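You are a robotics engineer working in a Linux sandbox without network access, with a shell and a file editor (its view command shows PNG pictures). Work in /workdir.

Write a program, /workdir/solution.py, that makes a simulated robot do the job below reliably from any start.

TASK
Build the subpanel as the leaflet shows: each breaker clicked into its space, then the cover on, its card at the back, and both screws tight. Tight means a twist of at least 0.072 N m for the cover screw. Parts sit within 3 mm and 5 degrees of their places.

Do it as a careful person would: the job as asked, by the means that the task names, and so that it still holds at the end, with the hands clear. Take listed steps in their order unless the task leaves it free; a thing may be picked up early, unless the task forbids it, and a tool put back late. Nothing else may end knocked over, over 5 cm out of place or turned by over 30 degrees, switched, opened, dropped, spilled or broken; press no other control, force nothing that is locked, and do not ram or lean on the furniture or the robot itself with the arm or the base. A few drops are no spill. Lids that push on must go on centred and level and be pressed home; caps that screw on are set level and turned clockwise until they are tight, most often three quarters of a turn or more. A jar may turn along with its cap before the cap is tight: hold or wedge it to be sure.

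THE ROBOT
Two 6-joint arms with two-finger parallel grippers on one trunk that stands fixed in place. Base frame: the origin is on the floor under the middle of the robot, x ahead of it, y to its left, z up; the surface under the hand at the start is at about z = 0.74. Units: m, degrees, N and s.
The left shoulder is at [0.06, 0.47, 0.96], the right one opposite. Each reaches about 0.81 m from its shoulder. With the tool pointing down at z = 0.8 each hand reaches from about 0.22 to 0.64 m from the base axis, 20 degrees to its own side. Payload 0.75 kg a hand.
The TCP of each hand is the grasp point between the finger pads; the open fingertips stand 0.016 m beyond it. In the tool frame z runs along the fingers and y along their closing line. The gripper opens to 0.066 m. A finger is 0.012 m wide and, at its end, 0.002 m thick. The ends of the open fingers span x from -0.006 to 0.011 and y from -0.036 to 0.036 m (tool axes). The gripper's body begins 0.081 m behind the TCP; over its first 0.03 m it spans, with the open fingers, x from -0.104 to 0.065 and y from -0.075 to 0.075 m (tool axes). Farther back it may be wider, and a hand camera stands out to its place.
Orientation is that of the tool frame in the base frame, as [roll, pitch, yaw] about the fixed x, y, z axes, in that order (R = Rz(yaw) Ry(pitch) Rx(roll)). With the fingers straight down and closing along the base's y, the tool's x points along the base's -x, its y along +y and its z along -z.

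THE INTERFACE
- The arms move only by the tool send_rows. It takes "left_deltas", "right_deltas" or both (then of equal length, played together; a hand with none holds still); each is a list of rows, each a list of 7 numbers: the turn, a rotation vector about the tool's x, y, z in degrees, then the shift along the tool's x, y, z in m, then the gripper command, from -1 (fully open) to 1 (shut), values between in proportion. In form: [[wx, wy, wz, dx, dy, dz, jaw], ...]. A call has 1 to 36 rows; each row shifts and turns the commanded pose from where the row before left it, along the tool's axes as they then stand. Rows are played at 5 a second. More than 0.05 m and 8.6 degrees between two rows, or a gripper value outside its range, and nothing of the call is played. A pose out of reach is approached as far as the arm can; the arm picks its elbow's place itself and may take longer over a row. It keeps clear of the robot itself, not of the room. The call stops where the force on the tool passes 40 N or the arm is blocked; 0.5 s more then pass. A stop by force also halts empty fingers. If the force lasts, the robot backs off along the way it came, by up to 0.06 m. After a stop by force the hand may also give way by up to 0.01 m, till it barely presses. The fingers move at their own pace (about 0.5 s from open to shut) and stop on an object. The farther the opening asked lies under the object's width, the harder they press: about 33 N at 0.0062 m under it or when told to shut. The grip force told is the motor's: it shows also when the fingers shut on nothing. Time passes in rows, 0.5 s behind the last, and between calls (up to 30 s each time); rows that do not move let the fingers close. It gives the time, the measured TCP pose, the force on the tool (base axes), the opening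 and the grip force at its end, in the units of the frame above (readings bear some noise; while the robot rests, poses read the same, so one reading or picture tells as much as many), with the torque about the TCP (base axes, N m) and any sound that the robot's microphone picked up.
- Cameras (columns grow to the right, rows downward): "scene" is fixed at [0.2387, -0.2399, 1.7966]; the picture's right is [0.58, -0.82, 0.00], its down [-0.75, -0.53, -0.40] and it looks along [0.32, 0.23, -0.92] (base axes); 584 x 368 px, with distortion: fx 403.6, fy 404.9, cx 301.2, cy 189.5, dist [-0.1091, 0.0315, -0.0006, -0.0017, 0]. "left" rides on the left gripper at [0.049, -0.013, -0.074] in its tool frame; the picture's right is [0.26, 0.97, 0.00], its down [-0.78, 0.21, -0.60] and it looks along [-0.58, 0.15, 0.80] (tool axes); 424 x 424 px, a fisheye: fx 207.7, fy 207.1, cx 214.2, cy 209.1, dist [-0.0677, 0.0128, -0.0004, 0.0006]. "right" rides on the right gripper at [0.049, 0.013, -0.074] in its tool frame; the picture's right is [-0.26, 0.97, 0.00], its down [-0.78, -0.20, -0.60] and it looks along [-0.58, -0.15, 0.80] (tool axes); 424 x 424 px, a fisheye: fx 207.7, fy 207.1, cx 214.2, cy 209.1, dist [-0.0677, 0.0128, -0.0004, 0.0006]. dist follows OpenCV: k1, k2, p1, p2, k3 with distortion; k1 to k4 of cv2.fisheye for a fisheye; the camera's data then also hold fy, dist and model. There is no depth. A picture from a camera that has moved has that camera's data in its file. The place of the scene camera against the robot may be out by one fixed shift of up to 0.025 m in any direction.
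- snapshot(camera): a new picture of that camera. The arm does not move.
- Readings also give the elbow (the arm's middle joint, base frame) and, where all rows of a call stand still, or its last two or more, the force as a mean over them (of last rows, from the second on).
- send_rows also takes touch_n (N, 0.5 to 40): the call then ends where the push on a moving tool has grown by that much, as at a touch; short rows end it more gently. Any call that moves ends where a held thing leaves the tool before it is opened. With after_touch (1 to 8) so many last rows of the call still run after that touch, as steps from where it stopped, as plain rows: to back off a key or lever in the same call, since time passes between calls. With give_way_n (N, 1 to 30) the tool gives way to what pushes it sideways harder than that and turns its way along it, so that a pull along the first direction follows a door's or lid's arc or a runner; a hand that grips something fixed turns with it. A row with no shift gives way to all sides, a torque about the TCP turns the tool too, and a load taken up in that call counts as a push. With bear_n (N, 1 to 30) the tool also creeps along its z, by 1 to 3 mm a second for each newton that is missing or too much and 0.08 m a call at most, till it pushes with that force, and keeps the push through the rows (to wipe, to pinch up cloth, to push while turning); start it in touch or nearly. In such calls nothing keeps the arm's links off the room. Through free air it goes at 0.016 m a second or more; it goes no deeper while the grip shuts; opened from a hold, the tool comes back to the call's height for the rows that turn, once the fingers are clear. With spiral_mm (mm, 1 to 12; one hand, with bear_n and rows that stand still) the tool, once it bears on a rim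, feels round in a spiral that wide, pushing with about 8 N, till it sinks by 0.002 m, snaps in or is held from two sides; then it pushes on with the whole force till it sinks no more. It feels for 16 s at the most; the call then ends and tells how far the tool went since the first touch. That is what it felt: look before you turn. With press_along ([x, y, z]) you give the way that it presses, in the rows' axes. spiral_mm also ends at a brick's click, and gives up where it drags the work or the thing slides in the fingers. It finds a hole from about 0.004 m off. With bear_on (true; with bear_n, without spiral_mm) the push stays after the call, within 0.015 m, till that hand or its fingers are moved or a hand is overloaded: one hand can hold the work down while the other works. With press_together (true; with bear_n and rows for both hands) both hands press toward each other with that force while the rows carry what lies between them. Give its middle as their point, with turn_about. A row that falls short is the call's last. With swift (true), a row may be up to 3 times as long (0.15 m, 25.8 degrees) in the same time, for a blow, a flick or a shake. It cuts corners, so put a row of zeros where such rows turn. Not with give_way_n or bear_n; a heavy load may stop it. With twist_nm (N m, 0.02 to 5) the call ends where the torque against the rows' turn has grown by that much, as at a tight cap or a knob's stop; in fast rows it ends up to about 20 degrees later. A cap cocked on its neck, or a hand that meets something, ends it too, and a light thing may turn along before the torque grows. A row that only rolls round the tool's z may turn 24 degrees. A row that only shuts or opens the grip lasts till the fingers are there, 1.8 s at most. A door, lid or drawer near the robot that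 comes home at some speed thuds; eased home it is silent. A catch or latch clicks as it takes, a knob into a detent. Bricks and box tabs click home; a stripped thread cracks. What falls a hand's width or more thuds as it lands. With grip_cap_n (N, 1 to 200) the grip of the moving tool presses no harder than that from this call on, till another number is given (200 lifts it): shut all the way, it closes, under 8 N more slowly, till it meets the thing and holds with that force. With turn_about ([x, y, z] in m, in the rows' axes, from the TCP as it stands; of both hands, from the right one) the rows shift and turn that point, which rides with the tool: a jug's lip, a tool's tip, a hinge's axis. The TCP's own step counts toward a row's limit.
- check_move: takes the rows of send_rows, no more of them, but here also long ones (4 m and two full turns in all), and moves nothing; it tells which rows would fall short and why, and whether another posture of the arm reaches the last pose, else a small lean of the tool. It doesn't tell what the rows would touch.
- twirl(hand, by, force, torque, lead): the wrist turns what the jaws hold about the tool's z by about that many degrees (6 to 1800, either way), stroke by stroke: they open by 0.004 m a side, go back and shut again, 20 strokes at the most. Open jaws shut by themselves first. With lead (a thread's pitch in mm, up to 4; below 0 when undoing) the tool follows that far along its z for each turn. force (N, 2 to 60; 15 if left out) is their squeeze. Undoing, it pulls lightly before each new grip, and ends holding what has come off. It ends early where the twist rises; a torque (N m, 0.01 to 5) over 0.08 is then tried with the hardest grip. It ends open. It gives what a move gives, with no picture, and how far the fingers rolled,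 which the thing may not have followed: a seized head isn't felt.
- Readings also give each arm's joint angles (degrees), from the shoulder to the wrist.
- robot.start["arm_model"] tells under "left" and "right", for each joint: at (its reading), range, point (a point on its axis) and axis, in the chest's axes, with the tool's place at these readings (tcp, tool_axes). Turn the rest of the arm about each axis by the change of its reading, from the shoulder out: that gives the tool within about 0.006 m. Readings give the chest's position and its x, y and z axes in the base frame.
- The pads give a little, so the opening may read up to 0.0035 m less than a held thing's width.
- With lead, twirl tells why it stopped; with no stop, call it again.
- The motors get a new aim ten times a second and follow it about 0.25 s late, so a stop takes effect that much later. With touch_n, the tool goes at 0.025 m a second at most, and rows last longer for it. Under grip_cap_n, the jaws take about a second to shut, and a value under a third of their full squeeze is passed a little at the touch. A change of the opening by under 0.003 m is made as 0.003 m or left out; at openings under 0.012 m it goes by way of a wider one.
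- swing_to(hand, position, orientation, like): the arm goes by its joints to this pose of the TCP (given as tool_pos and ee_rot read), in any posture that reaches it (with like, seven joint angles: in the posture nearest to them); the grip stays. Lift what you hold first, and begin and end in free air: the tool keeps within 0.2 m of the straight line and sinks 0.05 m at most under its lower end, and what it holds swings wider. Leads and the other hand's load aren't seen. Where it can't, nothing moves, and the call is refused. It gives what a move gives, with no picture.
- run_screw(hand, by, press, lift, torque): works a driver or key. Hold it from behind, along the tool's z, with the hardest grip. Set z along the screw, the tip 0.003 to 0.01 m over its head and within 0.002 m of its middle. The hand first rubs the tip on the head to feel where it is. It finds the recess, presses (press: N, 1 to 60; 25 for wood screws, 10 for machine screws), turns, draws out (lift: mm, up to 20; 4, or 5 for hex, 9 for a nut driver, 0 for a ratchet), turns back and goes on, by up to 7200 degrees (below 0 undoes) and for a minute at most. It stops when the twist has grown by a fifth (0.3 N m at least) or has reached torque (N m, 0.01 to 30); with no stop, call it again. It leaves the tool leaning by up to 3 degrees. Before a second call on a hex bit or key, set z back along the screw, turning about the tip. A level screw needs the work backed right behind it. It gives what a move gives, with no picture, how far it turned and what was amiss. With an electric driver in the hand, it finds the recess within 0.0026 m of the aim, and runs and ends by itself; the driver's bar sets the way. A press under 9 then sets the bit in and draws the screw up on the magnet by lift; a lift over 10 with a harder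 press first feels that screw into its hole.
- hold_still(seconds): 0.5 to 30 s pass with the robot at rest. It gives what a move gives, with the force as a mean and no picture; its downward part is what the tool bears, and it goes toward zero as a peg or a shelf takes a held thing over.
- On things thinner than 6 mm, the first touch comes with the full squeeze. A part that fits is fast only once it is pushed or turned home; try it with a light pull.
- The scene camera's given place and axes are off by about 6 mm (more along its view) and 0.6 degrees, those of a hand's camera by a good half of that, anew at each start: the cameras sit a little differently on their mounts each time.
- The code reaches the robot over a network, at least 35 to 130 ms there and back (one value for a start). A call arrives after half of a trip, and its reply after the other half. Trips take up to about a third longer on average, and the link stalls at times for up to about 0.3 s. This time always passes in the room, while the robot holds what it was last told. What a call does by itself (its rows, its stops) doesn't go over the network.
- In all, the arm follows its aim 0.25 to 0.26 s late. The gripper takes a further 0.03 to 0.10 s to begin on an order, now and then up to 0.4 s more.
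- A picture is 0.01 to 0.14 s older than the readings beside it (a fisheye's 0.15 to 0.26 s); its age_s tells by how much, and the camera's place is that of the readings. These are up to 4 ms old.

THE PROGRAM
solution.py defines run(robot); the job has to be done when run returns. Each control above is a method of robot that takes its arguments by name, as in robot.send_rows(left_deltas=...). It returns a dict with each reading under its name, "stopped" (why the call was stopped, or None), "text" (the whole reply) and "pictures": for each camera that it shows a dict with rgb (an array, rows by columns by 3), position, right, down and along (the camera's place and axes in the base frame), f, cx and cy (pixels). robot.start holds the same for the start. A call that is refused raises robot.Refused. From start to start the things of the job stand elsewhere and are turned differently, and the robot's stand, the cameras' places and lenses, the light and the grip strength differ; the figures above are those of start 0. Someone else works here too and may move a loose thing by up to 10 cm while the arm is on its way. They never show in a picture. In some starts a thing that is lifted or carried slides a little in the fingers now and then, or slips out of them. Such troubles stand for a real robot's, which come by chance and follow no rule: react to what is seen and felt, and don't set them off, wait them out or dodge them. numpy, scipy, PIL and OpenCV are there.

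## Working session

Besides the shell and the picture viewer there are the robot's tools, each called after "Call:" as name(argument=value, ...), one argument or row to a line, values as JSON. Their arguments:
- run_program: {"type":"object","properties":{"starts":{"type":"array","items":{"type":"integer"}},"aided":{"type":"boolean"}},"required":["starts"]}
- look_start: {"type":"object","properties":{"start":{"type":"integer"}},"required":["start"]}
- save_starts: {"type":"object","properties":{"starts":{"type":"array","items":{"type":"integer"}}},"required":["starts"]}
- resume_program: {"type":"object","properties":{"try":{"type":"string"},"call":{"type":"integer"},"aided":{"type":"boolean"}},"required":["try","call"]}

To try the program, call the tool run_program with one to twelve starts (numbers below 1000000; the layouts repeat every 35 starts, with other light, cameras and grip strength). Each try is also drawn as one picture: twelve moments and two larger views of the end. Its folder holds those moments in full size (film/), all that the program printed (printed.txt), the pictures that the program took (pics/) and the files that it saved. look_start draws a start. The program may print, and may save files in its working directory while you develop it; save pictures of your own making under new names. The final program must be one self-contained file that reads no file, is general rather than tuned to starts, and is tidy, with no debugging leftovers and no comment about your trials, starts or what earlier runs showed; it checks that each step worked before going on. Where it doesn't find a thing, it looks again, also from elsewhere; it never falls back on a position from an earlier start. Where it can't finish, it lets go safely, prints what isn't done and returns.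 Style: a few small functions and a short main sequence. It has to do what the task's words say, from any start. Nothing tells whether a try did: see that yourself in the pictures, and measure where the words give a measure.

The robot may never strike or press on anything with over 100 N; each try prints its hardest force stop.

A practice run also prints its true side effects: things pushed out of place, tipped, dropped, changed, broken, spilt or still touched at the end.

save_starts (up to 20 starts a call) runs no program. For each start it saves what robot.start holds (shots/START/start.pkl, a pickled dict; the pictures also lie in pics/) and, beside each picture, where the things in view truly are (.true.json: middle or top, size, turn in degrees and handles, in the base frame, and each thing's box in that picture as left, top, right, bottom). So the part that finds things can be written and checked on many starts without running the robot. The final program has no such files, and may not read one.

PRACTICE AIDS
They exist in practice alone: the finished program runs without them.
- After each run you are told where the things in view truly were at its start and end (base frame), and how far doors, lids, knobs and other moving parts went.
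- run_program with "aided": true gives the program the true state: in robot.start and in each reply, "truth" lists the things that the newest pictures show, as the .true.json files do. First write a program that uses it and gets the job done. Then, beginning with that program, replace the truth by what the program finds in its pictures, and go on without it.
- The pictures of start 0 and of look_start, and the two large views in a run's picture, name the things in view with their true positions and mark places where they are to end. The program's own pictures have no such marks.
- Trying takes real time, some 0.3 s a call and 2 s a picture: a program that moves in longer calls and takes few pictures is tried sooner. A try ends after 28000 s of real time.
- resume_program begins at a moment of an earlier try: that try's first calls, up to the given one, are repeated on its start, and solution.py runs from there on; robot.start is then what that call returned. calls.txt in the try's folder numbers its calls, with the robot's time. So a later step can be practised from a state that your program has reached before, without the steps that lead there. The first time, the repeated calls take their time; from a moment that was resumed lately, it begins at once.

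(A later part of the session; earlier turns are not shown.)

```bash
cd /workdir; wc -l src/*.py; cat src/a_geom.py src/b_arm.py
```

```text
   194 src/a_geom.py
   190 src/b_arm.py
   113 src/c_calib.py
   158 src/d_shapes.py
    84 src/e_fit.py
   267 src/f_find.py
    92 src/f_hunt.py
   204 src/g_plan.py
   310 src/h_act.py
   204 src/i_arrange.py
    76 src/j_breakers.py
   134 src/k_cover.py
   136 src/l_screws.py
   231 src/m_driver.py
    18 src/n_main.py
     7 src/z_dev.py
  2418 total
import collections
import contextlib
import copy
import functools
import itertools

import cv2
import numpy as np
from scipy.spatial import ConvexHull
from scipy.spatial.transform import Rotation

inv, norm = np.linalg.inv, np.linalg.norm
X, Y, Z = np.eye(3)
BENCH = 0.74
HANDS = ("left", "right")


# ---------------------------------------------------------------- frames

def rot(axis, degrees):
    x, y, z = axis
    c, s = np.cos(np.radians(degrees)), np.sin(np.radians(degrees))
    cross = np.array([[0, -z, y], [z, 0, -x], [-y, x, 0]])
    return np.eye(3) + s * cross + (1 - c) * cross @ cross


def turn(vector):
    """The rotation for a rotation vector in degrees."""
    angle = norm(vector)
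    return rot(np.asarray(vector) / angle, angle) if angle > 1e-9 else np.eye(3)


def rotvec(R):
    return Rotation.from_matrix(R[:3, :3]).as_rotvec(degrees=True)


def frame(R=np.eye(3), p=(0, 0, 0)):
    M = np.eye(4)
    M[:3, :3], M[:3, 3] = R, p
    return M


def shift(x, y, z):
    return frame(p=(x, y, z))


def apply(M, points):
    return np.asarray(points) @ M[:3, :3].T + M[:3, 3]


def unit(v):
    return v / norm(v, axis=-1, keepdims=True)


def wrap(degrees):
    return (degrees + 180) % 360 - 180


def heading(v):
    return np.degrees(np.arctan2(v[1], v[0]))


def gap(A, B):
    """Shift (m) and turn (degrees) that take frame A to frame B, in base axes."""
    return np.r_[B[:3, 3] - A[:3, 3], rotvec(B[:3, :3] @ A[:3, :3].T)]


def lifted(M, height):
    return shift(0, 0, height) @ M


def levelled(M, height):
    return frame(rot(Z, heading(M[:3, 0])), [*M[:2, 3], height])


def nudged(M, step):
    return frame(turn(step[3:]) @ M[:3, :3], M[:3, 3] + step[:3])


# ---------------------------------------------------------------- arm kinematics

SHOULDER = {"left": np.array([0.06, 0.47, 0.96]), "right": np.array([0.06, -0.47, 0.96])}
UPPER, FORE, WRIST = np.array([0.0595, 0, 0.3]), 0.3, 0.1997
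DOWN = np.diag([-1.0, 1.0, -1.0])


def links(hand, q):
    """Elbow, wrist and tool frame for six joint angles."""
    R = rot(Z, q[0]) @ rot(Y, q[1])
    elbow = SHOULDER[hand] + R @ UPPER
    R = R @ rot(Y, q[2])
    wrist = elbow + FORE * R[:, 2]
    R = R @ rot(Z, q[3]) @ rot(Y, q[4]) @ rot(Z, q[5])
    return elbow, wrist, frame(R, wrist + WRIST * R[:, 2])


def forward(hand, q):
    return links(hand, q)[2]


def stretch(hand, M):
    return norm(M[:3, 3] - WRIST * M[:3, 2] - SHOULDER[hand])


def inverse(hand, M):
    """Joint angles for a tool frame, elbow up and wrist bent downward."""
    w = M[:3, 3] - WRIST * M[:3, 2] - SHOULDER[hand]
    upper, offset = norm(UPPER), np.arctan2(UPPER[0], UPPER[2])
    bend = np.arccos(np.clip((w @ w - upper ** 2 - FORE ** 2) / (2 * upper * FORE), -1, 1))
    lift = np.arctan2(norm(w[:2]), w[2]) - np.arctan2(FORE * np.sin(bend), upper + FORE * np.cos(bend))
    q = np.array([heading(w), np.degrees(lift - offset), np.degrees(bend + offset)])
    R = (rot(Z, q[0]) @ rot(Y, q[1] + q[2])).T @ M[:3, :3]
    return np.r_[q, heading(R[:, 2]), np.degrees(np.arccos(np.clip(R[2, 2], -1, 1))),
                 heading([-R[2, 0], R[2, 1]])]


def pointing(hand, p, lean=0, side=0, roll=0):
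    """A tool frame at p that points down, leaning away from the shoulder and sideways."""
    away = heading(np.asarray(p) - SHOULDER[hand])
    return frame(rot(Z, away) @ rot(Y, -lean) @ rot(X, side) @ DOWN @ rot(Z, roll), p)


# ---------------------------------------------------------------- pictures

class View:
    """A hand camera's picture with the camera's frame (x right, y down, z along the view)."""

    def __init__(self, picture, hand, q, opening):
        self.rgb, self.hand, self.q, self.opening = picture["rgb"], hand, q, opening
        self.focal = np.array([picture["f"], picture["fy"]])
        self.centre = np.array([picture["cx"], picture["cy"]])
        self.dist = picture["dist"]
        self.camera = self.tool = None

    def tones(self):
        """The picture's tones, balanced so that its wood looks as usual."""
        wood = self.rgb[wooden(self.rgb)]
        usual = wood[wood.sum(1) >= np.median(wood.sum(1))] if len(wood) > 2000 else [PAINTS["wood"]]
        return tone(self.rgb * (PAINTS["wood"] / np.median(usual, axis=0)))

    def clear(self):
        """Where the picture shows the room and not the hand."""
        rays = self.rays(np.stack(np.meshgrid(*[np.arange(1.5, n, 4) for n in self.rgb.shape[1::-1]]), -1))
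        clear = trace(self, rays.reshape(-1, 3), [])[1].reshape(rays.shape[:2]) != HIDDEN
        return cv2.resize(cv2.erode(clear.astype(np.uint8), np.ones((3, 3))), self.rgb.shape[1::-1])

    def metal(self):
        """How much less warm than the wood around it each pixel is, from 0 to 1."""
        rgb = cv2.GaussianBlur(self.rgb, (0, 0), 0.6).astype(np.float32)
        warmth = (rgb[..., 0] - rgb[..., 2]) / (rgb.sum(-1) + 10)
        usual = cv2.medianBlur(np.uint8(np.clip(warmth * 500, 10, 255)), 41) / 500
        return np.float32(np.clip((0.85 - warmth / usual) / 0.5, 0, 1))

    def bent(self, angle):
        k, a2 = self.dist, angle * angle
        return 1 + a2 * (k[0] + a2 * (k[1] + a2 * (k[2] + a2 * k[3])))

    def pixels(self, points):
        c = (points - self.camera[:3, 3]) @ self.camera[:3, :3]
        r = np.hypot(c[..., 0], c[..., 1]) + 1e-12
        angle = np.arctan2(r, c[..., 2])
        scale = angle * self.bent(np.minimum(angle, 1.5)) / r
        return c[..., :2] * scale[..., None] * self.focal + self.centre

    def rays(self, pixels):
        xy = (pixels - self.centre) / self.focal
        r = angle = norm(xy, axis=-1, keepdims=True) + 1e-12
        for _ in range(8):
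            angle = r / self.bent(angle)
        return np.concatenate([xy / r * np.sin(angle), np.cos(angle)], -1) @ self.camera[:3, :3].T

    def on_plane(self, pixels, height):
        d = self.rays(pixels)
        return self.camera[:3, 3] + d * (height - self.camera[2, 3]) / np.minimum(d[..., 2:], -1e-3)


def camera_frame(picture):
    axes = np.array([picture["right"], picture["down"], picture["along"]]).T
    return frame(Rotation.from_matrix(axes).as_matrix(), picture["position"])


def sample(image, pixels, method=cv2.INTER_LINEAR):
    uv = np.asarray(pixels, np.float32)
    values = cv2.remap(image, uv.reshape(-1, uv.shape[-2] if uv.ndim > 2 else 1, 2), None, method)
    return values.reshape(uv.shape[:-1] + image.shape[2:])


def grid(x0, x1, y0, y1, cell, height=BENCH):
    x, y = np.meshgrid(np.arange(x0, x1, cell), np.arange(y0, y1, cell), indexing="ij")
    return np.stack([x, y, np.full_like(x, height)], -1)



# ---------------------------------------------------------------- arm control

OPEN = 0.066
POSE_WEIGHT = np.array([1000, 1000, 700, 0.5, 0.5, 0.6])
LIFT, ROLL = np.eye(6)[[1, 5]]
JOINT_SETS = np.array(list(itertools.product((0.0, 1.0), repeat=6)))[1:]
COMPLIANCE = np.array([0.3, 0.16, 0.14, 1.0, 1.0, 1.0])
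JOINT_JUMP = np.array([0.06, 0.12, 0.14, 0.17, 0.25, 0.2])


def read_pose(reply, hand):
    angles = Rotation.from_euler("xyz", reply[hand + "_ee_rot"], degrees=True)
    return frame(angles.as_matrix(), reply[hand + "_tool_pos"])


def read_joints(reply, hand):
    return inverse(hand, read_pose(reply, hand))


def lag(hand, q, side, load):
    """How far a joint's command has to lead it, against gravity and friction, when it turns to that side."""
    elbow, wrist, tool = links(hand, q)
    out = rot(Z, q[0])[:, 0]
    masses = np.array([0.3 * SHOULDER[hand] + 0.7 * elbow, 0.45 * elbow + 0.55 * wrist,
                       wrist + 0.075 * tool[:3, 2]]) @ out
    shoulder = np.array([7.5, 7.5, 7.5 + 2 * load]) @ (masses - SHOULDER[hand] @ out)
    forearm = 7.5 * np.sum(masses[1:] - elbow @ out)
    sag = np.array([0, -0.18 * shoulder, -0.12 * forearm, 0, 0, 0])
    return sag + side * np.array([0.2, 0.54 + 0.085 * abs(shoulder), 0.48, 0.26, 0.28, 0.24])


def between(A, B, step=0.01, degrees=3):
    """Frames on the straight way from A to B."""
    way = gap(A, B)
    count = int(max(norm(way[:3]) / step, norm(way[3:]) / degrees)) + 1
    return [nudged(A, way * k / count) for k in range(1, count + 1)]


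class Arm:
    """One arm: `tool` is its true tool frame, `q` its joints as read and `command` what its motors were told."""

    def __init__(self, robot, hand):
        self.robot, self.hand, self.jaw, self.load, self.snaps, self.holding = robot, hand, -1.0, 0.0, 0, None
        self.mount = inv(read_pose(robot.start, hand)) @ camera_frame(robot.start["pictures"][hand])
        self.error, self.bias, self.side = np.zeros(12), np.zeros(6), np.ones(6)
        self.read(robot.start)
        self.command, self.unsure, self.parked, self.blocked = self.q, True, False, []
        self.carried, self.swivelled = (), False

    def read(self, reply):
        self.reply = reply
        self.snaps += "snap" in reply["text"]
        self.q = read_joints(reply, self.hand)
        self.opening = reply[self.hand + "_width"]
        self.force = np.array(reply[self.hand + "_contact_force"])
        self.twist = -read_pose(reply, self.hand)[:3, 2] @ reply[self.hand + "_torque"]

    @property
    def tool(self):
        return forward(self.hand, self.q + self.error[:6])

    def joints_for(self, M):
        return inverse(self.hand, M) - self.error[:6]

    def sync(self):
        """Sets the command outright, after a call that has changed it by an unknown amount."""
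        self.command, self.unsure = self.q + lag(self.hand, self.q, self.side, self.load) + self.bias, False
        M = forward(self.hand, self.command)
        angles = Rotation.from_matrix(M[:3, :3]).as_euler("xyz", degrees=True)
        mirror = [-1, 1, 1, 1, -1, 1, -1] if self.hand == "left" else 1
        with contextlib.suppress(self.robot.Refused):
            self.read(self.robot.swing_to(hand=self.hand, position=M[:3, 3].tolist(), orientation=angles.tolist(),
                                          like=(np.insert(self.command, 2, 0) * mirror).tolist()))

    def send(self, commands, **options):
        """Plays joint commands as rows; False if the call was stopped."""
        rows, last = [], forward(self.hand, self.command)
        for q in commands:
            for M in between(last, forward(self.hand, q), 0.048, 8.4):
                step, last = inv(last) @ M, M
                rows.append((np.r_[rotvec(step), step[:3, 3], self.jaw].tolist(), M))
        for first in range(0, len(rows), 36):
            steps, frames = zip(*rows[first:first + 36])
            try:
                self.read(self.robot.send_rows(**{self.hand + "_deltas": list(steps)}, **options))
            except self.robot.Refused as refusal:
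                log("REFUSED", refusal)
                return False
            self.command = inverse(self.hand, frames[-1])
            if self.reply["stopped"] or "out of reach" in self.reply["text"]:
                self.command = self.q + lag(self.hand, self.q, self.side, self.load) + self.bias
                self.unsure = True
                return False
        return True

    def follow(self, path, extra=0.0, free=True, **options):
        """Takes the joints along a path. In free air it also learns what is left of their lag."""
        commands, at, run = [self.command], self.q.copy(), np.zeros(6)
        for q in path:
            moving = abs(q - at) > 0.04
            side = np.where(moving, np.sign(q - at), self.side)
            run = run * (side == self.side) + moving * abs(q - at)
            at, self.side = np.where(moving, q, at), side
            commands.append(np.where(moving, q + lag(self.hand, q, side, self.load) + self.bias + extra, commands[-1]))
        done = self.send(commands[1:] + commands[-1:] * 2, **options)
        if done and free:
            self.bias += np.where(run > 0.5, 0.45, 0) * np.clip(at - self.q, -1, 1)
        return done

    def line(self, M, step=0.01, **options):
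        """Goes straight to a tool frame. A long roll comes first, since its shorter way may lead past the wrist's end."""
        spin = self.joints_for(M)[5] - self.q[5]
        if abs(spin) > 120:
            self.follow([self.q + ROLL * angle for angle in np.linspace(0, spin, 9)[1:]])
        return self.follow([self.joints_for(F) for F in between(self.tool, M, step, 300 * step)], **options)

    def jacobian(self, point=np.eye(4)):
        """The shift (m) and turn of a point on the tool for a degree of each joint."""
        moved = [forward(self.hand, self.q + self.error[:6] + step) for step in np.eye(6) * 0.01]
        return np.array([gap(self.tool @ point, M @ point) for M in moved]).T * 100

    def dip(self, way, slack=0.0, point=np.eye(4)):
        """Raises or lowers a point on the tool with the shoulder alone; gives by how much that joint fell short."""
        goal = self.q + LIFT * way / self.jacobian(point)[2, 1]
        self.follow(np.linspace(self.q, goal, 3)[1:], slack, free=False)
        return slack + LIFT * (goal - self.q)

    def above(self, M, height, point=np.eye(4)):
        """The tool frame at some height from which the shoulder alone leads down to M."""
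        return forward(self.hand, inverse(self.hand, M) + LIFT * height / self.jacobian(point)[2, 1])

    def aim(self, M, heights, point, weight):
        """Comes down by these heights on a way that the shoulder alone will take on to M; gives that joint's slack."""
        for _ in range(3):
            self.line(self.above(M, heights[0], point), 0.006)
            slack, way = 0.0, self.jacobian(point)[:, 1]
            for height in heights[1:]:
                slack = self.dip(height + gap(self.tool @ point, M @ point)[2], slack, point)
            aside = np.diag(weight) @ (np.eye(6) - np.outer(way / way[2], np.eye(6)[2]))
            self.settle(M, 0.6, 8, point, aside, JOINT_SETS[JOINT_SETS[:, 1] == 0])
            log("aimed", (aside @ gap(M @ point, self.tool @ point)).round(1), round(1000 * gap(M @ point, self.tool @ point)[2], 1), slack[1].round(2))
            if norm(aside[:2] @ gap(M @ point, self.tool @ point)) < 1.1:
                break
        return slack

    def press(self, path, force):
        """Aims at tool frames one after the other while it leans on with a force."""
        torque, commands, last = np.degrees(force @ self.jacobian()[:3]), [], self.q
        for M in path:
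            q = self.joints_for(M)
            side = np.where(abs(q - last) > 0.1, np.sign(q - last), np.clip(torque, -1, 1))
            commands.append(q + lag(self.hand, q, side, self.load) + self.bias + COMPLIANCE * torque)
            last = q
        return self.send(commands + commands[-1:] * 2)

    def settle(self, M, within=0.8, tries=8, point=np.eye(4), weight=np.diag(POSE_WEIGHT), sets=JOINT_SETS):
        """Brings the tool to within so many mm of a frame, turning as few of the sticky joints as will do."""
        extra = np.zeros(6)
        for _ in range(tries):
            miss = weight @ gap(self.tool @ point, M @ point)
            if norm(miss[:2]) < within and abs(miss[2]) < 1.5 * within and norm(miss[3:]) < max(0.8, within / 2):
                break
            J = weight @ self.jacobian(point)
            steps = np.linalg.pinv(J * sets[:, None, :]) @ miss
            cost = ((steps @ J.T - miss) ** 2).sum(1) + sets @ (JOINT_JUMP * norm(J, axis=0)) ** 2
            goal = self.q + steps[cost.argmin()]
            self.follow([goal], extra, free=False)
            extra += 0.6 * (goal - self.q) * sets[cost.argmin()]
        return norm(gap(self.tool, M)[:3]) * 1000

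    def grip(self, opening, **options):
        self.jaw = 1 - 2 * opening / OPEN
        self.send([self.command] * 2, **options)
        return self.opening

    def picture(self):
        return self.robot.snapshot(camera=self.hand)["pictures"][self.hand]

    def view(self, picture):
        view = View(picture, self.hand, inverse(self.hand, camera_frame(picture) @ inv(self.mount)), self.opening)
        posed(view, self.mount, self.error)
        return view

    def rest(self):
        self.send([self.command] * 3)

    def look(self):
        return self.view(self.picture())
```

```bash
cd /workdir; cat src/l_screws.py src/m_driver.py src/n_main.py src/z_dev.py
```

```text
# ---------------------------------------------------------------- the screws

NARROW = 0.014
PITCH = 0.0008
TAPS = np.array([(0, 0), (1, 0), (-1, 0), (0.4, 1.4), (-0.4, -1.4), (1.7, -0.6), (-1.7, 0.6)]) / 1000
WAG = np.outer(np.sin(np.radians(range(30, 361, 30))), ROLL)
UPRIGHT = (1000, 1000, 0, 0.3, 0.3, 0.1)


def over_hole(shop, grip, side):
    """A screw's frame in the box, tip on the cover's face, for which the right hand has room and leans across its arm."""
    arm, box, options = shop.right, shop.one("box"), []
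    for yaw in range(0, 360, 5):
        M = box.pose @ hole(side) @ frame(rot(Z, yaw)) @ grip.frame
        if reaches(arm, lifted(M, 0.02), 5) and reaches(arm, lifted(M, -0.01), 5):
            room = hand_at(lifted(M, -0.009), NARROW).room(shop.named("box", "stand", "leaflet"), 0.002)
            options.append((-room, strain(arm, M) + 150 * abs(M[:2, 2] @ unit(M[:2, 3] - SHOULDER[arm.hand][:2])), yaw))
    if not options or min(options)[0] > 0.002:
        raise Setback("the hand does not reach the screw hole")
    log("facing", min(options), arm.joints_for(box.pose @ hole(side) @ frame(rot(Z, min(options)[2])) @ grip.frame))
    return hole(side) @ frame(rot(Z, min(options)[2]))


def screw_grip(shop, screw, others, margin=0.003):
    """A grip from which the right hand's camera looks along the screw, or None."""
    grips = [grip for grip in (grips_for(screw) if upright(screw) else screw_grips(43))[1::2]
             if reaches(shop.right, screw.pose @ grip.frame, 1000 * margin) and can_grip(shop.right, screw, grip, others, margin)]
    return min(grips, key=lambda grip: strain(shop.right, screw.pose @ grip.frame), default=None)


def fetch_screw(shop):
    """A screw that lies fit to be taken, with the grip for it."""
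    for _ in range(6):
        screws = shop.named("screw")
        for screw in screws:
            grip = screw_grip(shop, screw, shop.others(screw))
            if grip:
                return screw, grip
        if not (any(move(shop, screw, [None], screw_grip, home={"left": (0.5, 0), "right": (0.46, -0.42)}) for screw in screws)
                or any(make_room(shop, screw) for screw in screws) or any(shove(shop, screw) for screw in screws)):
            break
    raise Setback("no screw can be taken")


def feel_in(arm, M, point):
    """Lowers a held screw lightly on its hole and wags its tip wherever it stalls; tells whether it went in."""
    def height():
        return gap(M @ point, arm.tool @ point)[2]
    arm.aim(M, (0.025, 0.016, 0.008), point, UPRIGHT)
    lead, stalls, T = arm.command[1] - arm.q[1] + 0.25, 0, []
    onward = unit(M[:3, 2] * [1, 1, 0])
    for _ in range(25):
        before, goal = height(), arm.command + LIFT * (arm.q[1] + lead - arm.command[1])
        if stalls > 2 or before < -0.0058:
            break
        arm.send(goal + (4 + 2 * stalls) * WAG if stalls else [goal] * 3)
        stalled = height() > before - 0.0005
        lead, stalls = lead + 0.06 * stalled, stalled * (stalls + (before < 0.0035))
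        at = 1000 * gap(M @ point, arm.tool @ point)[:3]
        T.append("%.1f,%.1f,%.1f" % (at @ onward, at @ np.cross(Z, onward), at[2]) + "*" * int(stalled))
    log("  feel", *T, arm.force)
    return height() < -0.0052


def enter_screw(shop, side):
    arm, box, (screw, planned) = shop.right, shop.one("box"), fetch_screw(shop)
    grip = take(shop, arm, screw, planned)
    check_hold(arm, screw, planned)
    place, point = lifted(over_hole(shop, grip, side) @ grip.frame, -0.0008), inv(grip.frame)
    travel(shop, arm, lifted(box.pose @ place, 0.025), [(screw, grip)])
    sight_in(shop, arm, screw, grip)
    advance(arm, lifted(box.pose @ place, 0.012), 0.004)
    onward = unit((box.pose @ place)[:3, 2] * [1, 1, 0])
    for along, across in TAPS:
        sight_in(shop, arm, screw, grip)
        M = shift(*along * onward + across * np.cross(Z, onward)) @ box.pose @ place
        if feel_in(arm, M, point):
            arm.line(lifted(M, -0.009), 0.001, free=False)
            let_go(arm, grip._replace(opening=NARROW + 0.002))
            note(shop, arm.look(), screw.at(box.pose @ hole(side) @ shift(0, 0, -0.011)), "entered")
            return shop.things.remove(screw)
        arm.dip(0.014 + gap(arm.tool, M)[2], point=point)
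    raise Setback("the screw does not find its hole")


def twirl(arm, M):
    """Comes down on a screw's head, turns it clockwise and goes back; gives the angle, None if no head was felt."""
    arm.settle(arm.above(M, arm.tool[2, 3] - M[2, 3]), 1.0, 3)
    arm.dip(M[2, 3] - arm.tool[2, 3])
    arm.settle(M, 0.8, 4)
    a = gap(M, arm.tool)[:3] * 1000
    start, angle, slack = arm.q[5], None, 0.0
    if abs(arm.grip(0) - 0.0075) < 0.002:
        arm.send([arm.command + ROLL * step for step in range(50, 301, 50)], twist_nm=0.09)
        angle = arm.q[5] - start
    log("twirl", a.round(1), arm.opening, angle and round(angle), (gap(M, arm.tool)[:3] * 1000).round(1), round(arm.twist, 2), (arm.reply["stopped"] or "")[30:60])
    arm.grip(NARROW)
    for _ in range(4):
        if arm.tool[2, 3] < M[2, 3] + 0.006:
            slack = arm.dip(M[2, 3] + 0.009 - arm.tool[2, 3], slack)
    arm.follow([arm.q + ROLL * back for back in np.linspace(0, arm.joints_for(M)[5] - arm.q[5], 8)[1:]])
    return angle


def run_down(shop, side):
    """Runs a screw down with the fingertips till its head meets the cover; tells whether there was one in the hole."""
    arm, box, turned, stops, misses = shop.right, shop.one("box"), 0, 0, 0

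    def over(height):
        return pointing(arm.hand, (box.pose @ hole(side))[:3, 3] + (TIP[2, 3] + height) * Z, roll=-150)
    arm.grip(NARROW)
    travel(shop, arm, over(0.03))
    confirm(shop, arm.look(), box)
    advance(arm, over(0.013))
    while turned < 2700 and stops < (2 if turned > 1900 else 4) and misses < 4:
        confirm(shop, arm.look(), box)
        angle = twirl(arm, over(max(0.0013, 0.004 - PITCH * turned / 360 - 0.001 * misses)))
        if angle is None:
            misses += 1
        else:
            turned, stops = turned + angle, stops + (angle < 280)
    arm.line(over(0.04))
    note(shop, arm.look(), Thing("screw", SCREW, box.pose @ hole(side) @ shift(0, 0, -0.0185)), "run down", turned)
    return turned > 1000 or stops > 1


def put_screw_in(shop, side):
    """Gets a screw into one hole and down on the cover. One that is seen nowhere may stand in the hole already."""
    if not (missing(shop, ["screw"]) and run_down(shop, side)):
        enter_screw(shop, side)
        if not run_down(shop, side):
            raise Setback("the screw is not in its hole")
    shop.screws[side] = "down"
    shop.kit.remove(next(part for part in shop.kit if part.name == "screw"))


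# ---------------------------------------------------------------- the screwdriver

POINT = -0.102 * Z
PADS = shift(0.005, 0, 0.004)
DRIVING_Y = -0.185
STROKE = 170
BEARING = 7
TIGHT = 0.22
AIMS = np.array([(0, 0), (0, 0), (0, 2), (0, -2), (2, 0), (-2, 0)]) / 1000


def push_box(shop):
    """Pushes the closed box along by its left wall, till the right hand reaches both screws with the driver."""
    arm = shop.left
    for _ in range(4):
        box = shop.one("box")
        way = shift(0, DRIVING_Y - box.pose[1, 3], 0)
        if way[1, 3] > -0.025:
            return
        grip = min(pinches((0, 138.5, 35), rot(X, -50) @ -Z, X, 0, 66), key=lambda grip: strain(arm, box.pose @ grip.frame))
        clear_away(shop, [zone([box, box.at(box.pose @ way @ way), hand_at(backed(box.pose @ grip.frame, 0.035), OPEN)])])
        arm.grip(OPEN)
        travel(shop, arm, backed(box.pose @ grip.frame, 0.035))
        arm.line(box.pose @ way @ grip.frame, 0.006, free=False)
        log("pushed", gap(box.pose @ way @ grip.frame, arm.tool) * [1000, 1000, 1000, 1, 1, 1], arm.force)
        box.pose = box.pose @ shift(0, apply(inv(box.pose @ grip.frame), arm.tool[:3, 3]) @ grip.frame[1, :3], 0)
        arm.line(backed(arm.tool, 0.04), free=False)
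        travel(shop, shop.right, next(vantages(shop.right, apply(box.pose, (0, 0, 0.07)), 0.22, shop.things)))
        confirm(shop, shop.right.look(), box, SEEN_BEFORE * 2, AROUND)
    raise Setback("the box cannot be pushed along")


def driver_grip(shop, driver, others, margin=0.003):
    """A grip on the handle in which the right hand leans toward the driver's point, or None."""
    grips = [grip for tilt in (45, 35, 25) for toward in [rot(Y, -tilt) @ -X] for grip in sorted(
        pinches(63 * Z + 9 * toward, toward, Y, 32, 14), key=lambda grip: strain(shop.right, driver.pose @ grip.frame))]
    return next((grip for grip in grips if reaches(shop.right, driver.pose @ grip.frame, 1000 * margin)
                 and can_grip(shop.right, driver, grip, others, margin)), None)


def fetch_driver(shop):
    for _ in range(4):
        driver = shop.one("driver")
        grip = driver_grip(shop, driver, shop.others(driver))
        if grip:
            return driver, grip
        if not (move(shop, driver, [X], driver_grip, home={"left": (0.5, 0), "right": (0.45, -0.5)})
                or make_room(shop, driver) or fish_out(shop, driver) or shove(shop, driver)):
            break
    raise Setback("the screwdriver cannot be taken")


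def swivelled(grip, degrees):
    """The grip once the thing has turned about the fingers' closing line."""
    return grip._replace(frame=grip.frame @ PADS @ frame(rot(Y, -degrees)) @ inv(PADS))


def point_at(place, R, grip):
    """The tool frame, turned by R, that has the held driver's point at a place."""
    return frame(R, place - R @ apply(inv(grip.frame), POINT))


def straighten(shop, driver, grip):
    """Swivels the held driver against the box's end wall till its point is on the hand's axis; gives the new grip."""
    arm, box, (x, _, z) = shop.right, shop.one("box"), apply(inv(grip.frame), POINT)
    R, wall = box.pose[:3, :3] @ rot(Z, -90 * np.sign(x)) @ DOWN, apply(box.pose, (0, -0.141, 0.045))
    grips = [swivelled(grip, angle) for angle in np.linspace(0, -heading((z, x)), int(abs(x) / 0.005) + 2)]
    travel(shop, arm, point_at(wall - 0.025 * box.pose[:3, 1], R, grip), [(driver, grip)])
    check_hold(arm, driver, grip)
    arm.carried, arm.swivelled = [(driver, grips[-1])], True
    path = between(arm.tool, point_at(wall, R, grip), 0.005) + [point_at(wall, R, grip) for grip in grips]
    arm.follow([arm.joints_for(M) for M in path], free=False)
    arm.line(shift(*-0.04 * box.pose[:3, 1]) @ arm.tool, free=False)
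    return grips[-1]


def black_point(view, guess):
    """Where, level with a guess, the driver's black point shows against the bench."""
    places = guess + grid(-0.025, 0.025, -0.025, 0.025, 0.0004, 0).reshape(-1, 3)
    side, light = unit(np.cross(Z, guess - view.camera[:3, 3])), view.tones[..., 0].copy()

    def shade(across, heights):
        offsets = [(a * side + z * Z) / 1000 for a, z in itertools.product(across, heights)]
        return sample(light, view.pixels(places[:, None] + offsets)).mean(1)
    contrast = np.min([shade([0], (-5, -7)), shade([5], (0, 4)), shade([-5], (0, 4))], axis=0) - shade((-1, 0, 1), (1, 3, 5))
    near = norm(places - places[contrast.argmax()], axis=1) < 0.005
    return np.average(places[near], axis=0, weights=np.maximum(contrast[near] - 0.7 * contrast.max(), 1e-9))


def watch_point(shop, driver, grip, spot):
    """The circle that the left camera sees the driver's point run as the wrist rolls: its radius and its height."""
    arm, length = shop.right, apply(inv(grip.frame), POINT)[2]
    shown = [pointing("right", spot + length * Z, roll=roll) for roll in (135, 45, -45, -135)]
    around = shop.others(driver) + [hand_at(M, arm.opening) for M in shown]
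    M = next((M for M in vantages(shop.left, spot + 0.02 * Z, 0.15, around) if hand_at(M, OPEN).middle[1] > spot[1] + 0.06), None)
    if M is None:
        return None
    travel(shop, shop.left, M)
    shop.left.parked = True
    travel(shop, arm, shown[0], [(driver, grip)])
    turns, offsets = [], []
    for M in shown:
        arm.line(M, 0.027)
        arm.rest()
        check_hold(arm, driver, grip)
        axis, view = apply(arm.tool, length * Z), shop.left.look()
        turns += list(np.c_[arm.tool[:2, :2], np.eye(2)])
        offsets += list((black_point(view, axis) - axis)[:2])
        note(shop, view, driver.at(arm.tool @ inv(grip.frame)), "side")
    park(shop, arm)
    park(shop, shop.left)
    circle, sight_line = np.linalg.lstsq(turns, offsets, rcond=None)[0], axis - view.camera[:3, 3]
    longer = circle[2:] @ sight_line[:2] * sight_line[2] / (sight_line[:2] @ sight_line[:2])
    log("circle", circle * 1000, (turns @ circle - offsets) * 1000, "length", length * 1000, longer * 1000, sight_line, arm.opening)
    return np.r_[circle[:2], length + longer] if abs(turns @ circle - offsets).max() < 0.002 else None


def find_point(shop, driver, grip):
    """The grip on the driver, with its point measured and near the hand's axis."""
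    for x, y in ((0.16, 0.03), (0.17, -0.01), (0.15, 0.06)) * 2:
        if abs(apply(inv(grip.frame), POINT)[0]) > 0.012:
            grip = straighten(shop, driver, grip)
        before, point = apply(inv(grip.frame), POINT), watch_point(shop, driver, grip, apply(shop.one("box").pose, (x, y, 0.035)))
        if point is not None:
            R = Rotation.align_vectors([PADS[:3, 3] - point], [Z])[0].as_matrix()
            grip = grip._replace(frame=shift(*POINT) @ inv(frame(R, point)))
            if abs(point[0]) < 0.012 and abs(point - before)[2] < 0.006:
                return grip
    raise Setback("the screwdriver's point is not seen")


class Driving:
    """The held driver upright over a screw. Only the shoulder raises and lowers it, so that its point keeps its way."""

    def __init__(self, shop, driver, grip, side):
        self.arm, self.driver, self.grip, self.slack, self.touched = shop.right, driver, grip, np.zeros(6), False
        self.point, self.head = inv(grip.frame) @ shift(*POINT), shop.one("box").pose @ hole(side)
        self.yaw = min(range(0, 360, 3), key=lambda yaw: abs(self.arm.joints_for(self.over(0.02, yaw=yaw))[5] + STROKE / 2))
        travel(shop, self.arm, self.over(0.03, yaw=self.yaw), [(driver, grip)])
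        driver.pose = self.arm.tool @ inv(grip.frame)
        confirm(shop, self.arm.look(), shop.one("box"))
        self.head = shop.one("box").pose @ hole(side) @ shift(0, 0, 0.003)

    def over(self, height, offset=(0, 0), yaw=0):
        return self.head @ frame(rot(Z, yaw), (*offset, height)) @ inv(self.point)

    @property
    def height(self):
        return (self.arm.tool @ self.point)[2, 3] - self.head[2, 3]

    def bear(self, angle, place=None):
        """Bears down while it turns the driver clockwise with its point kept at a place."""
        arm, J = self.arm, self.arm.jacobian(self.point)
        path = np.linspace(arm.q, arm.q + ROLL * angle, int(abs(angle) / 8) + 2)[1:]
        path[:, 1] -= COMPLIANCE[1] * BEARING * np.degrees(J[2, 1])
        for q in path if angle else ():
            M = forward(arm.hand, q * (1 - LIFT) + arm.q * LIFT + arm.error[:6]) @ self.point
            q[[0, 4]] += np.linalg.solve(J[:2, [0, 4]], place - M[:2, 3])
        arm.follow(path, self.slack, free=False)
        check_hold(arm, self.driver, self.grip)

    def touch(self):
        """Lowers the point till it stays put, and takes that for the height of the head."""
        heights = [1, 1, 1, self.height]
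        while len(heights) < 20 and -0.012 < heights[-1] < heights[-4] - 0.001:
            if heights[-1] > max(0.005, heights[-2] - 0.001):
                self.slack = self.slack + 0.12 * LIFT
            self.bear(0)
            heights.append(self.height)
        log("  set", (np.array(heights[3:]) * 1000).round(1), (((self.arm.tool @ self.point)[:2, 3] - self.head[:2, 3]) * 1000).round(1), self.arm.force)
        self.head, self.touched = lifted(self.head, max(self.height, 0) if self.touched else self.height), True

    def tighten(self, offset):
        """Sets the point on the head, turns it and draws it out; tells whether the screw got tight."""
        arm, twists, T = self.arm, [0, 0], []
        self.slack = arm.aim(self.over(0, offset, self.yaw), (0.028, 0.018, 0.008 if self.touched else 0.012), self.point, UPRIGHT)
        self.touch()
        start, place = arm.q[5], (arm.tool @ self.point)[:2, 3]
        while len(twists) < 30 and arm.q[5] - start < STROKE + 40 * (twists[-1] > 0.08) and min(twists[-2:]) < TIGHT:
            self.bear(25 if twists[-1] < 0.08 else 5, place)
            twists.append(arm.twist)
            T.append(f"{arm.q[5] - start:.0f}:{arm.twist:.2f}/{self.height * 1000:.1f}")
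        for _ in range(5):
            if arm.twist > 0.09:
                self.bear(-2.5, place)
        log("  turn", *T, "unwound", round(arm.q[5] - start), round(arm.twist, 2), arm.opening, arm.force, (((arm.tool @ self.point)[:2, 3] - place) * 1000).round(1))
        arm.dip(0.02 - self.height, point=self.point)
        return min(twists[-2:]) > TIGHT


def lay_down(shop, arm, driver, grip, place):
    """Sets the swivelled driver's point on the bench and lowers the hand till the grip is as it was at first."""
    M, side, now = place.pose @ grip.frame, np.sign(apply(inv(grip.frame), POINT)[0]), arm.carried[0][1]
    spot = apply(place.pose, POINT) * [1, 1, 0] + BENCH * Z
    path = [point_at(spot, M[:3, :3], swivelled(now, side * angle)) for angle in range(-6, 90, 2)]
    path = [F for F in path if F[2, 3] > M[2, 3] + 0.001]
    travel(shop, arm, lifted(path[0], 0.02), arm.carried)
    arm.follow([arm.joints_for(F) for F in between(arm.tool, path[0], 0.005) + path], free=False)
    log("laid", gap(path[-1], arm.tool) * [1000, 1000, 1000, 1, 1, 1], arm.force)
    let_go(arm, grip)
    driver.pose = place.pose
    confirm(shop, arm.look(), driver, 2 * SEEN_BEFORE, AROUND)


def tighten_screws(shop):
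    driver, grip = fetch_driver(shop)
    take(shop, shop.right, driver, grip)
    for side in (1, -1) * 3:
        if shop.screws[side] != "tight":
            grip = find_point(shop, driver, grip)
            work = Driving(shop, driver, grip, side)
            if any(work.tighten(offset) for offset in AIMS):
                shop.screws[side] = "tight"
    set_down(shop)
    for side in shop.screws:
        if shop.screws[side] != "tight":
            shop.screws[side] = "loose"
            shop.kit.append(Thing("screw", SCREW, np.eye(4)))
    if "loose" in shop.screws.values():
        raise Setback("a screw does not get tight")


def screw_cover(shop):
    push_box(shop)
    for side in shop.screws:
        if shop.screws[side] == "loose":
            put_screw_in(shop, side)
            checkpoint(shop, f"in{side}")
    tighten_screws(shop)


# ---------------------------------------------------------------- the job

KIT = ("box", "cover", "leaflet", "driver", "screw", "screw", *[colour for colour, _ in ORDER])
STEPS = [*[(f"the {colour} breaker at space {int(space)}", insert_breaker, colour, space) for colour, space in ORDER],
         ("the cover", put_cover_on), ("the screws", screw_cover)]


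def run(robot):
    shop = Workshop(robot, KIT)
    for number, (_, step, *arguments) in enumerate(STEPS):
        if not persist(shop, step, *arguments):
            print("not done:", ", ".join(what for what, *_ in STEPS[number:]))
            break
        checkpoint(shop, number)
    for arm in shop.arms:
        park(shop, arm)


# ---- development only
def note(*a): pass
def log(*a): pass
def checkpoint(*a): pass
def keep(*a): pass
```

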